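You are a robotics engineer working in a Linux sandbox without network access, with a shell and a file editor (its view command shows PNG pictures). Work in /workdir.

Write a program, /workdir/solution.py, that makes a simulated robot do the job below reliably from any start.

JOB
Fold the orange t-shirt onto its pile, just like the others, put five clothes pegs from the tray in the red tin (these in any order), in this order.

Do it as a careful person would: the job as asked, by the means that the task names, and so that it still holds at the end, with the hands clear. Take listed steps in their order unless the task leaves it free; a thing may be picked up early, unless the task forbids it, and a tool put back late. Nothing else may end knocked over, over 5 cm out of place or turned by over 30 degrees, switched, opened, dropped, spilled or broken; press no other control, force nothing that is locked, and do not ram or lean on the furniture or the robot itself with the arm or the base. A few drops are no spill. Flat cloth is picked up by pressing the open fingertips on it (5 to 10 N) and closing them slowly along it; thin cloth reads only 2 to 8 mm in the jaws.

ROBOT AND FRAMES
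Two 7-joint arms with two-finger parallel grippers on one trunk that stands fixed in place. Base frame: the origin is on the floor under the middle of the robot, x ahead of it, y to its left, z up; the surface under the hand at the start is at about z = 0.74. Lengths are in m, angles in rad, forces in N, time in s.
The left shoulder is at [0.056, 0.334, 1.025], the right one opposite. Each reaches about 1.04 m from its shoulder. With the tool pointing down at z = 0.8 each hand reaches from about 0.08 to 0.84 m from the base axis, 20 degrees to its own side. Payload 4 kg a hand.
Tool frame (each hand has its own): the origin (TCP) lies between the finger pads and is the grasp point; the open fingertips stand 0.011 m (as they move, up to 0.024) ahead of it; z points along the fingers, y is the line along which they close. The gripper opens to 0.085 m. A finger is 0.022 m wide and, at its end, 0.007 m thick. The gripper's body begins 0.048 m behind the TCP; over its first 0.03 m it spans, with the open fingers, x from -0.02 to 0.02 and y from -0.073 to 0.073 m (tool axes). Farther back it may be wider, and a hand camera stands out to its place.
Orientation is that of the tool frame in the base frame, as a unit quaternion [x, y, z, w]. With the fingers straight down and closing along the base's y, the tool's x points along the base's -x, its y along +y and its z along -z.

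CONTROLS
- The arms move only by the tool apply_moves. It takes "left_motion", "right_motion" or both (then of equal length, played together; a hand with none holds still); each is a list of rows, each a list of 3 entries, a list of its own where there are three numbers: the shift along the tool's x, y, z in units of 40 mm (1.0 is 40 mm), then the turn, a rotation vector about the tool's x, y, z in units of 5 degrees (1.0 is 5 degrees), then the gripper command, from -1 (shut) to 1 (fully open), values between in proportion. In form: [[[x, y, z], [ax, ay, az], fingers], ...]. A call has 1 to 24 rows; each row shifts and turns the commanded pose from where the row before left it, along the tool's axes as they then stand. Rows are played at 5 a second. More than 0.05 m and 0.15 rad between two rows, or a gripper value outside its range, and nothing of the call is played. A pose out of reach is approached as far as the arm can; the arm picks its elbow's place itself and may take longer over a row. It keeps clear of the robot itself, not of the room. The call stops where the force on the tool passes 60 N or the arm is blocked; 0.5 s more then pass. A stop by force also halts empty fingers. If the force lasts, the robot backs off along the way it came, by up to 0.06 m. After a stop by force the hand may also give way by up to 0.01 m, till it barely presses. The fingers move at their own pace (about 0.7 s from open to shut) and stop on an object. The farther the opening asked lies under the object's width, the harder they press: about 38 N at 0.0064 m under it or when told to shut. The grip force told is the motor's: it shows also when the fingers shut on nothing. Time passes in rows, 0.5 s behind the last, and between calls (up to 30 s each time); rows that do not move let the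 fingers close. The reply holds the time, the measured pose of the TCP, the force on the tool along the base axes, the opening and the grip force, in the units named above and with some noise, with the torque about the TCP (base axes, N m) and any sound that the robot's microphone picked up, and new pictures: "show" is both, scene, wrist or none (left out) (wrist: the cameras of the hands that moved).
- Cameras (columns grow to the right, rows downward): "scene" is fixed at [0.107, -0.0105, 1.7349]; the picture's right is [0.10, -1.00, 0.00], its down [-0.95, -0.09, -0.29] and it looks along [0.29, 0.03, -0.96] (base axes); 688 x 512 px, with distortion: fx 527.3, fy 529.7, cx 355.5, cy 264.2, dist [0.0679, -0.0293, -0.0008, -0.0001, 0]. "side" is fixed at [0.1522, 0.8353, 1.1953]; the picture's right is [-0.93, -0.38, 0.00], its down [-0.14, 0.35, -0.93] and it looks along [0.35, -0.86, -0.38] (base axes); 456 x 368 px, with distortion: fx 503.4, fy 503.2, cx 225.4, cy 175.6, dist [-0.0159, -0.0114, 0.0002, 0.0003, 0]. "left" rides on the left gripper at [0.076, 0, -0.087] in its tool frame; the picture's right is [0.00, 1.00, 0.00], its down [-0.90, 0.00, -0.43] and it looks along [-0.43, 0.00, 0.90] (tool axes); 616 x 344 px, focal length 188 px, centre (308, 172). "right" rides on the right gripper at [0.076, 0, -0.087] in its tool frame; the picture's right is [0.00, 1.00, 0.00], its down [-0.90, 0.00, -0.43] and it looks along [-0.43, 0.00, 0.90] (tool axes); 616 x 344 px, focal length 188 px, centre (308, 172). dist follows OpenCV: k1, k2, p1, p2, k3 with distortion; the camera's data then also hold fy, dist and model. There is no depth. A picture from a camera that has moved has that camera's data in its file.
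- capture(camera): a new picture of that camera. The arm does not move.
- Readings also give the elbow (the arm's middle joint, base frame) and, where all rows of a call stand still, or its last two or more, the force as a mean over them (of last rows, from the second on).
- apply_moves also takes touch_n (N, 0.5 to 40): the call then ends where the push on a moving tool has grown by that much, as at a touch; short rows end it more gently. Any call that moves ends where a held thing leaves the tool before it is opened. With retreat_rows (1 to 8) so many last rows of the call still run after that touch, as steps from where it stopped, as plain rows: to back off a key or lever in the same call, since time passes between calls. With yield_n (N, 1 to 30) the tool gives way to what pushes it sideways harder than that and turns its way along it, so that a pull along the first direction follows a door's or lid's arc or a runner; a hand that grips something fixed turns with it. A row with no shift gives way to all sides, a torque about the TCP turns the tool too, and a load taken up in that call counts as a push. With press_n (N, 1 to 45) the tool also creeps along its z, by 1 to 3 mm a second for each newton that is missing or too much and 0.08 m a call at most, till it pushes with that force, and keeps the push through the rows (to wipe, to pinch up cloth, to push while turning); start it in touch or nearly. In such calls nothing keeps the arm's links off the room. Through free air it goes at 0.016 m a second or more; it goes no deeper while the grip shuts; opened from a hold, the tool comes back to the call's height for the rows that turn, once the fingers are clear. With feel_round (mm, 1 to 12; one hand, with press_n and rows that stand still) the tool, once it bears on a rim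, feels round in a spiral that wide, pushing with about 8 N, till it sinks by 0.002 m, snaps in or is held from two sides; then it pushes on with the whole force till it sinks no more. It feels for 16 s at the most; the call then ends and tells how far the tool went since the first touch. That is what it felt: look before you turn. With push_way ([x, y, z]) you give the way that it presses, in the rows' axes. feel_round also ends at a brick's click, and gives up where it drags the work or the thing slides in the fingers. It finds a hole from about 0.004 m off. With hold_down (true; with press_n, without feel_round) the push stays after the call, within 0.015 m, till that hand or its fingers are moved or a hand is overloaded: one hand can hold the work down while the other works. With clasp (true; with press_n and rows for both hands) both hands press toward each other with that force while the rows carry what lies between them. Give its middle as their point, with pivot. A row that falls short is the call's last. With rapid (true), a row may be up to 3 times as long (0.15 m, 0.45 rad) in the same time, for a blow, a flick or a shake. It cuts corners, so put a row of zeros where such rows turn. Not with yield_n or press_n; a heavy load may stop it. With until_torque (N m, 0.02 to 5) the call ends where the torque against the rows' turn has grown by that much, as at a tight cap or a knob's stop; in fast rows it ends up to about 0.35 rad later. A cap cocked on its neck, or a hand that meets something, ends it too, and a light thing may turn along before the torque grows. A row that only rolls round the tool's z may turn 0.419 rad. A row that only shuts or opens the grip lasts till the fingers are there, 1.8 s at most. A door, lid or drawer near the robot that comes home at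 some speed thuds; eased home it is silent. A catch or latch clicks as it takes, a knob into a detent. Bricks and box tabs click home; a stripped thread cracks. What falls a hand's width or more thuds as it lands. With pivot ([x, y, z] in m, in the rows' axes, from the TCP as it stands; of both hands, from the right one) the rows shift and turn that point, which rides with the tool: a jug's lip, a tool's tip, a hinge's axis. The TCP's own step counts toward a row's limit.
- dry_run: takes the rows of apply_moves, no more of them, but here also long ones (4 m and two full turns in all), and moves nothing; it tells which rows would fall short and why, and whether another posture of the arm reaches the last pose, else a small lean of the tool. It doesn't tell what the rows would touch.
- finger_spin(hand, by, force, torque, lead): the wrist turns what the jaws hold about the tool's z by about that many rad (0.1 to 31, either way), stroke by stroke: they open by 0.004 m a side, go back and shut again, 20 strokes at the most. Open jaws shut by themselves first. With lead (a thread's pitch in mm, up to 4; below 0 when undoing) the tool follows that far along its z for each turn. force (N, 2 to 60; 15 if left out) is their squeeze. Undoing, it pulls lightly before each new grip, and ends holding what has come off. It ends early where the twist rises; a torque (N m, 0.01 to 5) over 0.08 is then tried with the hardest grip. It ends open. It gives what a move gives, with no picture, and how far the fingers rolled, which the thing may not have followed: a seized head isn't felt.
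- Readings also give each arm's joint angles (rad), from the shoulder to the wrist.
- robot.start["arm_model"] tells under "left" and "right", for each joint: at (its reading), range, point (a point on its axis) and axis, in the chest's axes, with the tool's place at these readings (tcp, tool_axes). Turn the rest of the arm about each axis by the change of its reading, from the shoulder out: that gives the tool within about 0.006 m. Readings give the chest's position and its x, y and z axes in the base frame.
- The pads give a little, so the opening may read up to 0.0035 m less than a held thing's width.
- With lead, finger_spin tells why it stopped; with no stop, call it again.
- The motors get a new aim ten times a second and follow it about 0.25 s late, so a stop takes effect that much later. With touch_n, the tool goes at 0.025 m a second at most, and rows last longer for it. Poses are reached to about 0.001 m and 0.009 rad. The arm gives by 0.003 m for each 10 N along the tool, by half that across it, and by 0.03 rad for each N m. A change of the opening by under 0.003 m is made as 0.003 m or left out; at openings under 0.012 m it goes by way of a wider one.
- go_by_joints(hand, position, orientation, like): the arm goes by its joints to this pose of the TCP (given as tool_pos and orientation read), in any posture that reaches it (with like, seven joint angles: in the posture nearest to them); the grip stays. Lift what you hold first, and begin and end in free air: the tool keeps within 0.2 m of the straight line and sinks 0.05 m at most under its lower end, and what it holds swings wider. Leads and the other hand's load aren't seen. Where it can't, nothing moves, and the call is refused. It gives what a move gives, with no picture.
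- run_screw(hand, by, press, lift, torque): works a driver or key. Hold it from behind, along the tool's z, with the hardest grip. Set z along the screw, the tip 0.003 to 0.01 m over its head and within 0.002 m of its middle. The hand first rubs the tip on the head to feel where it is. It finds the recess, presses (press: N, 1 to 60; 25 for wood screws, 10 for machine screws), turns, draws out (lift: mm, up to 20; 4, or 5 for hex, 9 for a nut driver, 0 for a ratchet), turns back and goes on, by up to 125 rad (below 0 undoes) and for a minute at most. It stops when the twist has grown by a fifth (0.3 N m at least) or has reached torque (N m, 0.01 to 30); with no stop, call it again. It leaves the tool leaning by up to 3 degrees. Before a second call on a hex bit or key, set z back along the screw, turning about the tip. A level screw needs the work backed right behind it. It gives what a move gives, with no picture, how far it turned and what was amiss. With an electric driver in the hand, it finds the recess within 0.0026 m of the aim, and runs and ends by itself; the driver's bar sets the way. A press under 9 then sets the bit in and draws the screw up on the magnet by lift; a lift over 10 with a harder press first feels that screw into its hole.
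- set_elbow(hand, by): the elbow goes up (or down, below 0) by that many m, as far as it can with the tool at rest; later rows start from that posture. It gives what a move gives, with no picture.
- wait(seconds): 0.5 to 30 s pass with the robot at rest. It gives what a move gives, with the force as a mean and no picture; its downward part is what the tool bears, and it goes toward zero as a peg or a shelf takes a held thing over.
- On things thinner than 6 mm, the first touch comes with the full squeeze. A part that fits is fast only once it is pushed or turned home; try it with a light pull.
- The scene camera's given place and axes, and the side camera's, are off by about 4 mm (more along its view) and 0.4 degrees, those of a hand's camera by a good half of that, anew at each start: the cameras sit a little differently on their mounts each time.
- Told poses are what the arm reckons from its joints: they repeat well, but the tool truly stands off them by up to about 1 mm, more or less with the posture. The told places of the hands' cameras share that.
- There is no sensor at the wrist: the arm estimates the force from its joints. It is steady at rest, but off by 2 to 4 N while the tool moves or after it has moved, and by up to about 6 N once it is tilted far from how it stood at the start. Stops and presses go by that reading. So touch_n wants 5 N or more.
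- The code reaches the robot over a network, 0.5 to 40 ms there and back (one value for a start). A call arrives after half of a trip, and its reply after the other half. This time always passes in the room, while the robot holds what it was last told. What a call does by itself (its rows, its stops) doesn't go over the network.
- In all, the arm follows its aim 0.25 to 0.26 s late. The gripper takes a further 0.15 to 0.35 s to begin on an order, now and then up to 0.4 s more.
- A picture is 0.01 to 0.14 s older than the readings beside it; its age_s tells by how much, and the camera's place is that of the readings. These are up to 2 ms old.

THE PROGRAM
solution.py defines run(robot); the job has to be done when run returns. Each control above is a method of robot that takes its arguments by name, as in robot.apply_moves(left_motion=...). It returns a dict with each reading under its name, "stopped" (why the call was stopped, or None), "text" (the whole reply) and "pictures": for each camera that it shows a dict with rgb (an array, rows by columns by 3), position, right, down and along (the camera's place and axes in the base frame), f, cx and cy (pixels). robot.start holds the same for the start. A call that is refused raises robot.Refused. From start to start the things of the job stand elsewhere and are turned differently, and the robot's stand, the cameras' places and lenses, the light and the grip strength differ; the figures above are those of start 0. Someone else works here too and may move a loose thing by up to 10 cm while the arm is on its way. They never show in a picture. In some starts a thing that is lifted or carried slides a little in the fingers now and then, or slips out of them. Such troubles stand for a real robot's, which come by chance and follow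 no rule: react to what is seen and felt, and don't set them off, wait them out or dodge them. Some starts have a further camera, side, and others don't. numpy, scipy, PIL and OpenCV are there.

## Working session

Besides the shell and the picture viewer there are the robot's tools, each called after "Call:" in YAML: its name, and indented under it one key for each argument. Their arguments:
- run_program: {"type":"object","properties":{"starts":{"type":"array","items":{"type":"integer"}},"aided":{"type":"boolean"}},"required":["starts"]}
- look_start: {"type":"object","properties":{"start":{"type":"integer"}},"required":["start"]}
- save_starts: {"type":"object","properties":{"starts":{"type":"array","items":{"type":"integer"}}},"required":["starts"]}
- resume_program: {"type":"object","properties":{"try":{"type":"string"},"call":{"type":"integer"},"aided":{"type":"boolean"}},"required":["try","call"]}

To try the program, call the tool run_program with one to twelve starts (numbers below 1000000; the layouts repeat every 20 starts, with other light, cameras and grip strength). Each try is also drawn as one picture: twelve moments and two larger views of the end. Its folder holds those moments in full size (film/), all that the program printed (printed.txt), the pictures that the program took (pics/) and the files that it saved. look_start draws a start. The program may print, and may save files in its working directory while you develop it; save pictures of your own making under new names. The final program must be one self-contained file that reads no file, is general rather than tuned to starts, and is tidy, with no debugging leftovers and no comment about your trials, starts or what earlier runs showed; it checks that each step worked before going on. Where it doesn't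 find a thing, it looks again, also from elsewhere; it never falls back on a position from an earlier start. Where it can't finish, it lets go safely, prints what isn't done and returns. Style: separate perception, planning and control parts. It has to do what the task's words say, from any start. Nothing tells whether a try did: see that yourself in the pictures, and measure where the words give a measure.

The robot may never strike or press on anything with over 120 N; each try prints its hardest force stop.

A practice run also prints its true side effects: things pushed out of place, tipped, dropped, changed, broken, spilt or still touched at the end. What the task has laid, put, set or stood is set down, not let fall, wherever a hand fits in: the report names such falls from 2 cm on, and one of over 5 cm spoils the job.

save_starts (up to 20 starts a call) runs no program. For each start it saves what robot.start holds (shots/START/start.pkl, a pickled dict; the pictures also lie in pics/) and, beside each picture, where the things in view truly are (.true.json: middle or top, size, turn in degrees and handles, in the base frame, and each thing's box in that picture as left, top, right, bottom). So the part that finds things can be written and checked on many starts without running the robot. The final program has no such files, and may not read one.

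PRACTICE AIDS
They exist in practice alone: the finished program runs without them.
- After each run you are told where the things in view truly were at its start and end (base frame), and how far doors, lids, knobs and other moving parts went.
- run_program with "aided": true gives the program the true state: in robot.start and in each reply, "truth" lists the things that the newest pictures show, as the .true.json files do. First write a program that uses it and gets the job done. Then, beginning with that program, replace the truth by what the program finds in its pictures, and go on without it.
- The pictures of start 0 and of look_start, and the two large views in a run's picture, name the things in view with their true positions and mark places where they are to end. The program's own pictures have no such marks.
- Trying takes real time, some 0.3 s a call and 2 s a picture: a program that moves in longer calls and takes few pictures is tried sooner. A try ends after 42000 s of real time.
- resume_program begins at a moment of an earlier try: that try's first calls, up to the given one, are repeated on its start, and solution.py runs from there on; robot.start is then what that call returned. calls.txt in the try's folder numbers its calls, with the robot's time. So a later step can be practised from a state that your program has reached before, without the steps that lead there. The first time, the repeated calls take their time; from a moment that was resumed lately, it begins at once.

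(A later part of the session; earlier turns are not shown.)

```bash
cd /workdir; cat src/e_job.py; cat dev/hooks.py dev/v11.py dev/build.sh
```

```text
# ======================================================================== the job

PARK = Way(np.array([.42, .22, 1.05]), tool_axes(-30, 10), WIDE)    # the left hand, out of the way


class ShirtJob:
    """Folds the shirt, which lies back up, and draws it onto its pile."""
    SEARCH = ((.72, -.25), (.55, -.7), (.55, 0.), (.35, -.45))

    def __init__(self, hands):
        self.hands, self.arms = hands, hands.arms

    def run(self):
        shirt, pile = self.survey()
        width = pile.outline.flank(1) - pile.outline.flank(-1)
        shirt = self.fold_side(shirt, 1, width / 2)
        shirt = self.fold_side(shirt, -1, (shirt.flank(1) - 1.5 * width) / 2)
        packet = self.fold_across(shirt, pile.outline.length)
        pile = self.look_at_pile(pile.outline.frame.origin, pile.top)
        stage = pile.staging()
        self.tow(Tow(self.arms['right'], packet, stage, pile))
        packet = self.look_at_packet(stage.origin, stage.yaw, packet.length)
        self.tow(Tow(self.arms['right'], packet, pile.outline.frame, pile))
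        overhang = self.look(pile.outline.frame.origin, .36, pile.top + 3 * LAYER).overhang(pile.outline)
        if overhang > .025:
            print('Not done: the t-shirt stands %.0f cm over the edge of its pile.' % (100 * overhang))

    def view(self, point, height):
        self.hands.travel({'left': PARK, 'right': plan_view(self.arms['right'], point, height)})
        return self.hands.picture('right')

    def look(self, point, size, z):
        """The outline of the cloth that lies about a point; more views are taken till all of it is seen."""
        pictures, piece = [], None
        for ahead, aside in ((.2, 0), (-.28, .2), (-.28, -.2), (0, -.4), (0, .4)):
            pictures.append(self.view(point + np.array([ahead * size, aside * size, 0]), z + .2 + .52 * size))
            if len(pictures) > 2:
                piece = min(TopView(pictures, z).pieces(), default=None, key=lambda p: apart(p.frame.origin, point))
                if piece and piece.hidden < .03:
                    break
        if piece is None:
            raise Failed('no cloth is to be seen near %s' % np.round(point, 2))
        return piece

    def look_at_pile(self, middle, top):
        return Pile(self.look(middle, .36, top - .008), top)

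    def look_at_packet(self, middle, yaw, length):
        outline = self.look(middle, .38, TABLE + 4 * LAYER)
        if max(outline.length, outline.width) > length + .1:
            raise Failed('the t-shirt does not lie folded in two')
        return Packet.measured(outline, yaw, length)

    def survey(self):
        """Find the spread shirt and the pile, and feel how high the pile is."""
        hands, overview = self.hands, plan_view(self.arms['right'], (.55, -.42), 1.3, slant=-10)
        hands.untwist('left', PARK)
        hands.untwist('right', overview)
        hands.travel({'left': PARK, 'right': overview})
        pictures = [hands.picture('right')]
        for point in self.SEARCH:
            pictures.append(self.view(point, 1.27))
            pieces = TopView(pictures, TABLE + 2 * LAYER).pieces()
            if len(pieces) > 1 and pieces[1].hidden < .25:
                break
        if len(pieces) < 2:
            raise Failed('the t-shirt and its pile were not both found')
        middle = pieces[1].frame.origin
        hands.move({'right': [Way(raised(middle, TABLE + .12), tool_axes(-20), .04)]})
        hands.rise('right', TABLE + .06)
        top = hands.touch_down('right') + .002
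        hands.rise('right', top + .1)
        pile = self.look_at_pile(middle, top)
        return self.look(pieces[0].frame.origin, .7, TABLE + LAYER), pile

    def take(self, pinches):
        """Pinch the cloth up with all these hands or with none; one that stays empty tries again farther in."""
        missing = pinches
        for _ in range(2):
            self.hands.pinch(missing)
            missing = {hand: pinch.deeper() for hand, pinch in missing.items() if not self.hands.holds(hand)}
            if not missing:
                return True
            self.hands.let_go(missing)
        self.hands.let_go(pinches)
        return False

    def fold_side(self, shirt, sign, edge):
        """Fold one side in, and again if part of it is still seen outside the edge."""
        hands = self.hands
        for attempt in range(4):
            fold = plan_side_fold(self.arms, shirt, sign, edge)
            if not fold.ways:
                return shirt
            if attempt == 3:
                raise Failed('a side of the t-shirt does not stay folded')
            if self.take(fold.pinches):
                if not hands.move(fold.ways, .17):
                    hands.move(fold.part(fold.reached(hands.tip), None), .17)
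                hands.let_go(fold.ways, fold.strokes)
            middle = shirt.frame.at(0, -.11 if sign > 0 else 0)
            shirt = self.look(middle, .7, TABLE + 2 * LAYER).within(shirt.frame)

    def fold_across(self, strip, length):
        """Fold the strip in two; if a shoulder slips on the way, the other is laid back and the fold begun anew."""
        hands = self.hands
        strip.square_to(strip.frame.yaw)
        for _ in range(3):
            slide = plan_draw_nearer(self.arms, strip)
            if slide:
                hands.shove('left', slide, 6)
                strip = self.look(strip.frame.origin, .7, TABLE + 2 * LAYER)
            fold = plan_cross_fold(self.arms, strip, length)
            if self.take(fold.pinches):
                hands.move(fold.ways, .17)
                reached = fold.reached(hands.tip)
                landing = reached >= len(fold.ways['left']) - 3
                hands.move(fold.part(reached, None, 1 if landing else -1), .17)
                hands.let_go(HANDS)
                if landing:
                    return self.look_at_packet(strip.frame.at(-.12, 0), strip.frame.yaw + 180, length)
            strip = self.look(strip.frame.origin, .7, TABLE + 2 * LAYER)
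        raise Failed('the shoulders of the t-shirt could not be carried over')

    def tow(self, tow):
        """Draw the packet along its course; if the corner is lost, see how far it came and take it again."""
        hands, passed = self.hands, 0
        for _ in range(4):
            plan = tow.carry(passed)
            if self.take(plan.pinches):
                if hands.move(plan.ways, .14):
                    return hands.let_go(plan.ways, plan.strokes)
                hands.let_go(plan.ways)
            pictures = [self.view(tow.frames[k].origin, 1.25) for k in (0, len(tow.frames) // 2, -1)]
            passed = tow.progress(TopView(pictures, TABLE + 4 * LAYER))
            if passed == len(tow.frames) - 1:
                return
        raise Failed('the folded t-shirt could not be drawn to its place')


class PegJob:
    """Takes the pegs to the tin one by one, with the left hand."""
    HAND = 'left'
    SEARCH = ((0, 0, .34), (0, 0, .46), (.18, 0, .34), (-.1, .1, .38), (0, -.18, .34), (0, .18, .34))

    def __init__(self, hands):
        self.hands, self.arm = hands, hands.arms[self.HAND]
        self.middle = self.arm.shoulder + (.42, -.14, 0)

    def run(self):
        failures, inside = 0, 0
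        while failures < 8:
            tin, inside, loose = self.survey(inside)
            if inside >= len(SLOTS):
                return
            if not loose:
                break
            loose.sort(key=lambda peg: apart(peg.origin, tin.origin))
            done = self.pick(loose[failures % len(loose)], tin) and self.place(tin, inside)
            inside, failures = inside + done, failures + (not done)
        raise Failed('only %d of the %d pegs are in the tin' % (inside, len(SLOTS)))

    def survey(self, placed):
        """The tin, the number of pegs in it, and the pegs outside; looks from elsewhere while any is missing."""
        views = []
        for ahead, aside, height in self.SEARCH:
            point = self.middle + (ahead, aside, 0)
            self.hands.travel({self.HAND: plan_view(self.arm, point + (0, .14, 0), TABLE + height, -90)})
            picture = self.hands.picture(self.HAND)
            tin, pegs = find_tin(picture, point, .33), find_pegs(picture, point, .33)
            if tin:
                loose = [peg for peg in pegs if not TIN.covers(tin, peg.origin)]
                inside = max(len(pegs) - len(loose), min(placed, len(SLOTS) - len(loose)))
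                views.append((tin, inside, loose))
                if inside + len(loose) >= len(SLOTS):
                    break
        if not views:
            raise Failed('the red tin was not found')
        return max(views, key=lambda view: view[1] + len(view[2]))

    def hover(self, place, height=HOVER, opening=None):
        """Bring the fingers over a place and take a picture there."""
        self.hands.move({self.HAND: [replace(plan_hover(self.arm, place, height), opening=opening)]})
        return self.hands.picture(self.HAND)

    def pick(self, peg, tin):
        """Centre the fingers on the peg by looking, take it and lift it; returns whether it is held."""
        hands, peg = self.hands, peg.turned_near(-50, 180)
        for _ in range(4):
            seen = find_pegs(self.hover(peg, opening=PEG_OPENING), peg.origin, .11)
            seen = [other.turned_near(peg.yaw, 180) for other in seen if not TIN.covers(tin, other.origin)]
            if not seen:
                return False
            expected, peg = peg, min(seen, key=lambda other: apart(other.origin, peg.origin))
            if apart(peg.origin, expected.origin) < .008:
                break
        hands.move({self.HAND: [plan_hover(self.arm, peg)]})
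        height = hands.touch_down(self.HAND)
        if TABLE + .007 < height < PEG.top:     # a finger stands on a wall or a neighbour
            hands.rise(self.HAND, height + .002)
            hands.grip(self.HAND, PEG.width + .007)
            height = hands.touch_down(self.HAND)
        if height < PEG.top + .015:
            hands.rise(self.HAND, height + .003)
            hands.grip(self.HAND, 0.)
        hands.rise(self.HAND, HOVER)
        return hands.holds(self.HAND)

    def place(self, tin, number):
        """Follow the tin by looking, set the peg down in it and let go; returns whether that was done."""
        hands, height = self.hands, OVERLOOK
        for _ in range(8):
            picture = self.hover(plan_slot(tin, number), height)
            if not hands.holds(self.HAND):
                return False
            seen = find_tin(picture, tin.origin, .14)
            if seen is None:
                height = min(height + .08, OVERLOOK + .24)
                continue
            settled = apart(seen.origin, tin.origin) < .03
            tin, height = seen, OVERLOOK
            if settled:
                hands.move({self.HAND: [plan_hover(self.arm, plan_slot(tin, number))]}, .12)
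                inside = hands.touch_down(self.HAND) < TIN.top - .008
                if inside:
                    hands.grip(self.HAND, hands.width(self.HAND) + .008)
                hands.rise(self.HAND, HOVER)
                if inside:
                    return True
        raise Failed('the peg could not be set down in the tin')


def run(robot):
    hands, left_to_do = Hands(robot), ['fold the t-shirt onto its pile', 'put the pegs in the tin']
    try:
        for job in (ShirtJob, PegJob):
            job(hands).run()
            left_to_do.pop(0)
    except (Failed, robot.Refused) as reason:
        print('Not done: %s (%s).' % (' and '.join(left_to_do), reason))
    hands.withdraw()


# ---- development hooks
import time, pickle, sys
_LOG = open('log.txt', 'w'); _T0 = time.time(); _N = [0]; SNAP = True
def log(*a): print(*a, file=_LOG, flush=True)
def _wrap(cls, name, after):
    f = getattr(cls, name)
    def g(s, *a, **k):
        r = f(s, *a, **k); after(s, r, *a, **k); return r
    setattr(cls, name, g)
def _note(s, tag, hands, goal=None):
    r = s.state
    log('%-12s t=%.1f real=%.0f' % (tag, r['t'], time.time() - _T0), *[
        '| %s %s%s F=%s w=%.4f g=%.0f q=%s' % (h[0], s.tip(h).round(3).tolist(), goal[h] if goal else '', r[h + '_ft_force'], r[h + '_width'], r[h + '_gripper_force'], np.round(r[h + '_joint angles'], 1).tolist()) for h in hands])
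    if time.time() - _T0 > 9000: raise RuntimeError('watchdog')
def _moved(s, r, ways, *a, **k):
    goal = {}
    for h, w in ways.items():
        t = [x.tip for x in w if x.tip is not None]; e = np.linalg.norm(t[-1] - s.tip(h)) if t else 0
        goal[h] = ' MISS %.3f q=%s' % (e, s.state.get(h + '_joint angles')) if e > .012 and not k.get('touch_n') else ''
    _note(s, sys._getframe(3 if sys._getframe(2).f_code.co_name == 'travel' else 2).f_code.co_name, list(ways), goal)
_wrap(Hands, 'move', _moved)
class _Spy:
    def __init__(s, r): s._r = r
    def __getattr__(s, n): return getattr(s._r, n)
    def go_by_joints(s, **k):
        try: r = s._r.go_by_joints(**k)
        except s._r.Refused as e: log('     ! refused', e); raise
        log('     JOINTS', k['hand'], 't=%.1f' % r['t'], np.round(k['like'], 1).tolist(), np.round(r[k['hand'] + '_joint angles'], 1).tolist(), r['stopped']); return r
    def apply_moves(s, **k):
        r = s._r.apply_moves(**k)
        for l in r['text'].split('\n'):
            if l and (':' not in l[:22] and 'joints allow' not in l or 'sound' in l) and 'as much as was asked' not in l: log('     !', l[:300], '| stopped=', r['stopped'])
        return r
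def _save(name, pics):
    pickle.dump(pics, open('snap_%02d_%s.pkl' % (_N[0], name), 'wb')); _N[0] += 1
def _truth(r):
    for t in r.get('truth', []):
        if t['name'] == 'orange t-shirt': log('   truth', t['own_corners'], t['neck'], t['top_z'], t['lies_open'])
TRUE = []
def _pic(s, hand):
    r = s.robot.capture(camera=hand); _save('look' if hand == 'right' else 'peg', {hand: r['pictures'][hand]}); TRUE[:] = r.get('truth', [])
    return r['pictures'][hand]
Hands.picture = _pic
def snap(s, name, cams=('scene', 'side', 'left', 'right')):
    rs = {c: s.robot.capture(camera=c) for c in cams if c in s.robot.start['pictures'] and SNAP}
    if rs: _save(name, {c: r["pictures"][c] for c, r in rs.items()}); _truth(list(rs.values())[-1])
def _show(o): return 'mid %s yaw %.1f %.3f x %.3f flanks %.3f %.3f area %.4f hidden %.2f' % (o.frame.origin[:2].round(3), o.frame.yaw, o.length, o.width, o.flank(1), o.flank(-1), o.area, o.hidden)
_wrap(ShirtJob, 'look', lambda s, o, *a: (log('LOOK', _show(o)), _truth(dict(truth=TRUE))))
_wrap(Hands, 'pinch', lambda s, r, *a, **k: snap(s, 'pinch', ('scene', 'left', 'right')))
_let_go = Hands.let_go
def _lg(s, *a, **k):
    snap(s, 'down'); return _let_go(s, *a, **k)
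Hands.let_go = _lg
_wrap(Tow, '__init__', lambda s, r, *a: log('TOW', [(f.origin[:2].round(3).tolist(), round(f.yaw)) for f in s.frames[::10] + s.frames[-1:]]))
_find = find_boxes
def find_boxes(p, e, kind, *a):
    F = _find(p, e, kind, *a); G = [t for t in TRUE if t['name'] == ('clothes peg' if kind is PEG else 'red tin')]; o = []
    for f in F:
        t = min(G, key=lambda t: apart(f.origin, t['centre']), default=None)
        o.append('(%.3f %.3f %.0f' % (*f.origin[:2], f.yaw) + (' e %.0f %.0f %.0f)' % (*(1e3 * (f.origin[:2] - t['centre'][:2])), wrap(f.yaw - t['yaw'], 180)) if t else ')'))
    log('   %s #%d %d/%d' % ('pegs' if kind is PEG else 'tin', _N[0] - 1, len(F), len(G)), *o); return F
_wrap(PegJob, 'survey', lambda s, r, n: log('SURVEY inside', r[1], 'loose', len(r[2])))
_run0 = run
def run(robot): _run0(_Spy(robot))
VAR = {60: {}, 63: {}, 78: {}, 61: {'low': 0.13}, 68: {'low': 0.13}, 62: {'yaw': 50}, 74: {'yaw': 50}, 65: {'spread': 0.01}, 76: {'spread': 0.01}, 69: {'lift': 0.17, 'low': 0.12}, 70: {'low': 0.13, 'yaw': 50, 'spread': 0.01}, 77: {'low': 0.13, 'yaw': 30, 'tilt': 0}}
KEY = {60: 0.4216, 61: 0.3632, 62: 0.2807, 63: 0.3272, 65: 0.2492, 68: 0.4759, 69: 0.2587, 70: 0.2873, 74: 0.261, 76: 0.2291, 77: 0.2116, 78: 0.368}
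_run = run
def run(robot):
    n = min(KEY, key=lambda k: abs(KEY[k] - robot.start['left_tool_pos'][1])); P.update(VAR.get(n, {})); log('variant', n, P)
    _run(robot)
#!/bin/bash
# build.sh [extra dev files...]: concatenates the sources (and hooks) into solution.py
cd /workdir; cat src/[a-z]_*.py "$@" > solution.py; python3 -m py_compile solution.py
```

```bash
cd /workdir; ls runs | tail -30; ls runs/015_60* | head -80; ls dev; cat dev/pick.py dev/looks.py; cat /tmp/tt.py
```

```text
012_start13
012_start15
012_start17
012_start19
012_start3
012_start4
012_start6
012_start7
012_start8
013_start40
013_start43
013_start47
013_start48
013_start50
013_start54
013_start55
013_start57
013_start58
015_start60
015_start61
015_start62
015_start63
015_start65
015_start68
015_start69
015_start70
015_start74
015_start76
015_start77
015_start78
air.py
build.sh
c1.py
c10.py
c11.py
c2.py
c3.py
c4.py
c5.py
c6.py
c7.py
c8.py
c9.py
cloth.py
ctl.py
d1.py
d2.py
d3.py
d4.py
d5.py
d6.py
d7.py
e1.py
e2.py
e3.py
e4.py
f1.py
f2.py
f3.py
f4.py
f5.py
fake.py
fin.py
g1.py
g2.py
h1.py
h2.py
hem_2e-05.pkl
hem_7e-06.pkl
hooks.py
jit.py
kin.py
lay.py
lib.py
looks.py
ortho.py
packet_1e-05.pkl
packet_2e-05.pkl
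packet_5e-06.pkl
packet_7e-06.pkl
pegs.py
pick.py
piles.json
pk2_1.1e-05.pkl
pk2_1e-05.pkl
pk2_2.1e-05.pkl
pk2_2e-05.pkl
q.py
row.py
sheet.py
src_007
src_008
src_009
src_012
src_014
strip_1e-05.pkl
strip_2e-05.pkl
strip_5e-06.pkl
strip_7e-06.pkl
up_1.1e-05.pkl
up_1e-05.pkl
up_2.1e-05.pkl
up_2e-05.pkl
v10.py
v11.py
v7.py
v8.py
v9.py
# pick.py RUNPREFIX span px n:k:z ... : chosen LOOK top views
import sys; sys.path.insert(0,'/workdir/dev')
from looks import *
span=eval(sys.argv[2]); px=float(sys.argv[3]); ims=[]
for a in sys.argv[4:]:
    n,k,z=a.split(':'); run=glob.glob('/workdir/runs/%s*_start%s'%(sys.argv[1],n))[-1]; fs,ctr=looks(run)[int(k)]
    im=top([q for f in fs for q in pickle.load(open(f,'rb')).values()],float(z),ctr,span,px); cv2.putText(im,a,(30,12),0,.45,(0,255,255)); ims.append(im)
n=min(len(ims),max(1,1700//ims[0].shape[1])); ims+=[ims[0]*0]*(-len(ims)%n)
cv2.imwrite('/tmp/a.jpg',np.vstack([np.hstack(ims[i:i+n]) for i in range(0,len(ims),n)]))
# looks.py RUNPREFIX k[,k..] z span px : top views (ortho) of the k-th LOOK, all starts
import sys,glob,pickle,cv2,numpy as np,re
sys.path.insert(0,'/workdir'); 
def top(pics,z,ctr,span=(.8,.56),px=.0016):
    X=ctr[0]+span[0]/2-np.arange(0,span[0],px); Y=ctr[1]+span[1]/2-np.arange(0,span[1],px)
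    G=np.stack(np.broadcast_arrays(X[:,None],Y[None,:],z),-1); acc=0; W=1e-12
    for p in pics:
        r=G-np.array(p['position']); d=np.maximum(r@p['along'],1e-6)
        c=(p['f']*(r@p['right'])/d+p['cx']-.5).astype('f4'); w=(p['f']*(r@p['down'])/d+p['cy']-.5).astype('f4')
        half=np.array([(0,.63),(.46,.63),(.44,.48),(.3,.32),(.3,.09),(.51,.07),(.74,.34),(.95,.39),(1.7,.8),(1.7,1),(0,1)]); m=np.ones(p['rgb'].shape[:2],'f4')
        for s in(1,-1): cv2.fillPoly(m,[(half*(s,1)*p['f']+(p['cx'],p['cy'])).astype('i4')],0)
        k=(cv2.remap(m,c,w,cv2.INTER_LINEAR)>.99)*(-r[...,2]/np.linalg.norm(r,axis=-1))**24
        acc=acc+k[...,None]*cv2.remap(p['rgb'][...,::-1].astype('f4'),c,w,cv2.INTER_CUBIC); W=W+k
    im=np.clip(acc/W[...,None],0,255).astype('u1').copy()
    for x in np.arange(0,1.3,.1):
        i=int((X[0]-x)/px)
        if 0<=i<len(X): cv2.putText(im,'-%.1f'%x,(0,i+3),0,.35,(255,255,255))
    for y in np.arange(-1.1,.6,.1):
        j=int((Y[0]-y)/px)
        if 0<=j<len(Y): cv2.putText(im,'|%.1f'%y,(j-1,len(X)-3),0,.35,(255,255,255))
    return im
def looks(run):
    """[(pictures, centre)] for each LOOK line"""
    fs=[f for f in sorted(glob.glob(run+'/snap_*_look.pkl'))]; out=[]; n=0; i=0
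    lines=open(run+'/log.txt').read().split('\n')
    total=sum(l.startswith('view') for l in lines); extra=len(fs)-total; i=extra
    for l in lines:
        if l.startswith('view'): n+=1
        elif l.startswith('LOOK'):
            out.append((fs[i:i+n],[float(x) for x in re.search(r'\[(.*?)\]',l).group(1).split()])); i+=n; n=0
        elif l[:1].isalpha() and n: i+=n; n=0
    return out
if __name__=='__main__':
    runs=sorted(glob.glob('/workdir/runs/%s*'%sys.argv[1]),key=lambda r:int(r.split('start')[1])); ks=[int(k) for k in sys.argv[2].split(',')]; z=float(sys.argv[3]); span=eval(sys.argv[4]); ims=[]
    for k in ks:
      for run in runs:
        try: fs,ctr=looks(run)[k]
        except IndexError: continue
        p=[q for f in fs for q in pickle.load(open(f,'rb')).values()]
        im=top(p,z,ctr,span,float(sys.argv[5]) if len(sys.argv)>5 else .0016); cv2.putText(im,run.split('/')[-1]+' #%d'%k,(30,12),0,.45,(0,255,255)); ims.append(im)
    n=max(1,1900//ims[0].shape[1]); n=min(n,len(ims),len(runs)); n=3 if n in(4,5) and len(runs)==6 else n
    ims+=[ims[0]*0]*(-len(ims)%n)
    cv2.imwrite('/tmp/a.jpg',np.vstack([np.hstack(ims[i:i+n]) for i in range(0,len(ims),n)]))
import pickle,cv2,numpy as np,sys,re,glob
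exec(open('src/a_head.py').read()+open('src/b_see.py').read().replace("found.append(Frame(raised(grid[cell], TABLE), yaw[cell]))","found.append(Frame(raised(grid[cell], TABLE), yaw[cell])); found[-1].score=score.max()"))
def one(run):
    L=open(run+'/log.txt').read(); out={}
    T=[(float(a)-float(e)/1e3,float(b)-float(f)/1e3) for a,b,e,f in re.findall(r'tin #\d+ \d+/1 \((\S+) (\S+) \S+ e (\S+) (\S+)',L)]
    if not T: return run,{}
    T=np.median(T,0)
    for k in re.findall(r'tin #(\d+)',L):
        p=pickle.load(open(run+'/snap_%02d_peg.pkl'%int(k),'rb'))['left']; z=p['position'][2]
        kind='survey' if z>1.05 else 'high' if z>.96 else 'low'
        if len(out.get(kind,[]))>=5: continue
        F=find_boxes(p,tin_evidence(p),TIN,np.r_[T+((.15,0) if kind=='survey' else 0),0],.33 if kind=='survey' else .14)
        out.setdefault(kind,[]).append((len(F),F[0].score,*(1e3*(F[0].origin[:2]-T))) if F else (0,0,0,0))
    return run,out
from multiprocessing import Pool
with Pool(2) as P:
    for run,o in P.imap(one,sorted(glob.glob('runs/01[012]*'))):
        if o: print(run[5:],*['| %s n%d-%d s%.2f-%.2f e%.0f'%(k,min(a[0] for a in v),max(a[0] for a in v),min(a[1] for a in v),max(a[1] for a in v),max(np.hypot(a[2],a[3]) for a in v)) for k,v in o.items()])ls: cannot access 'runs/015_60*': No such file or directory
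```

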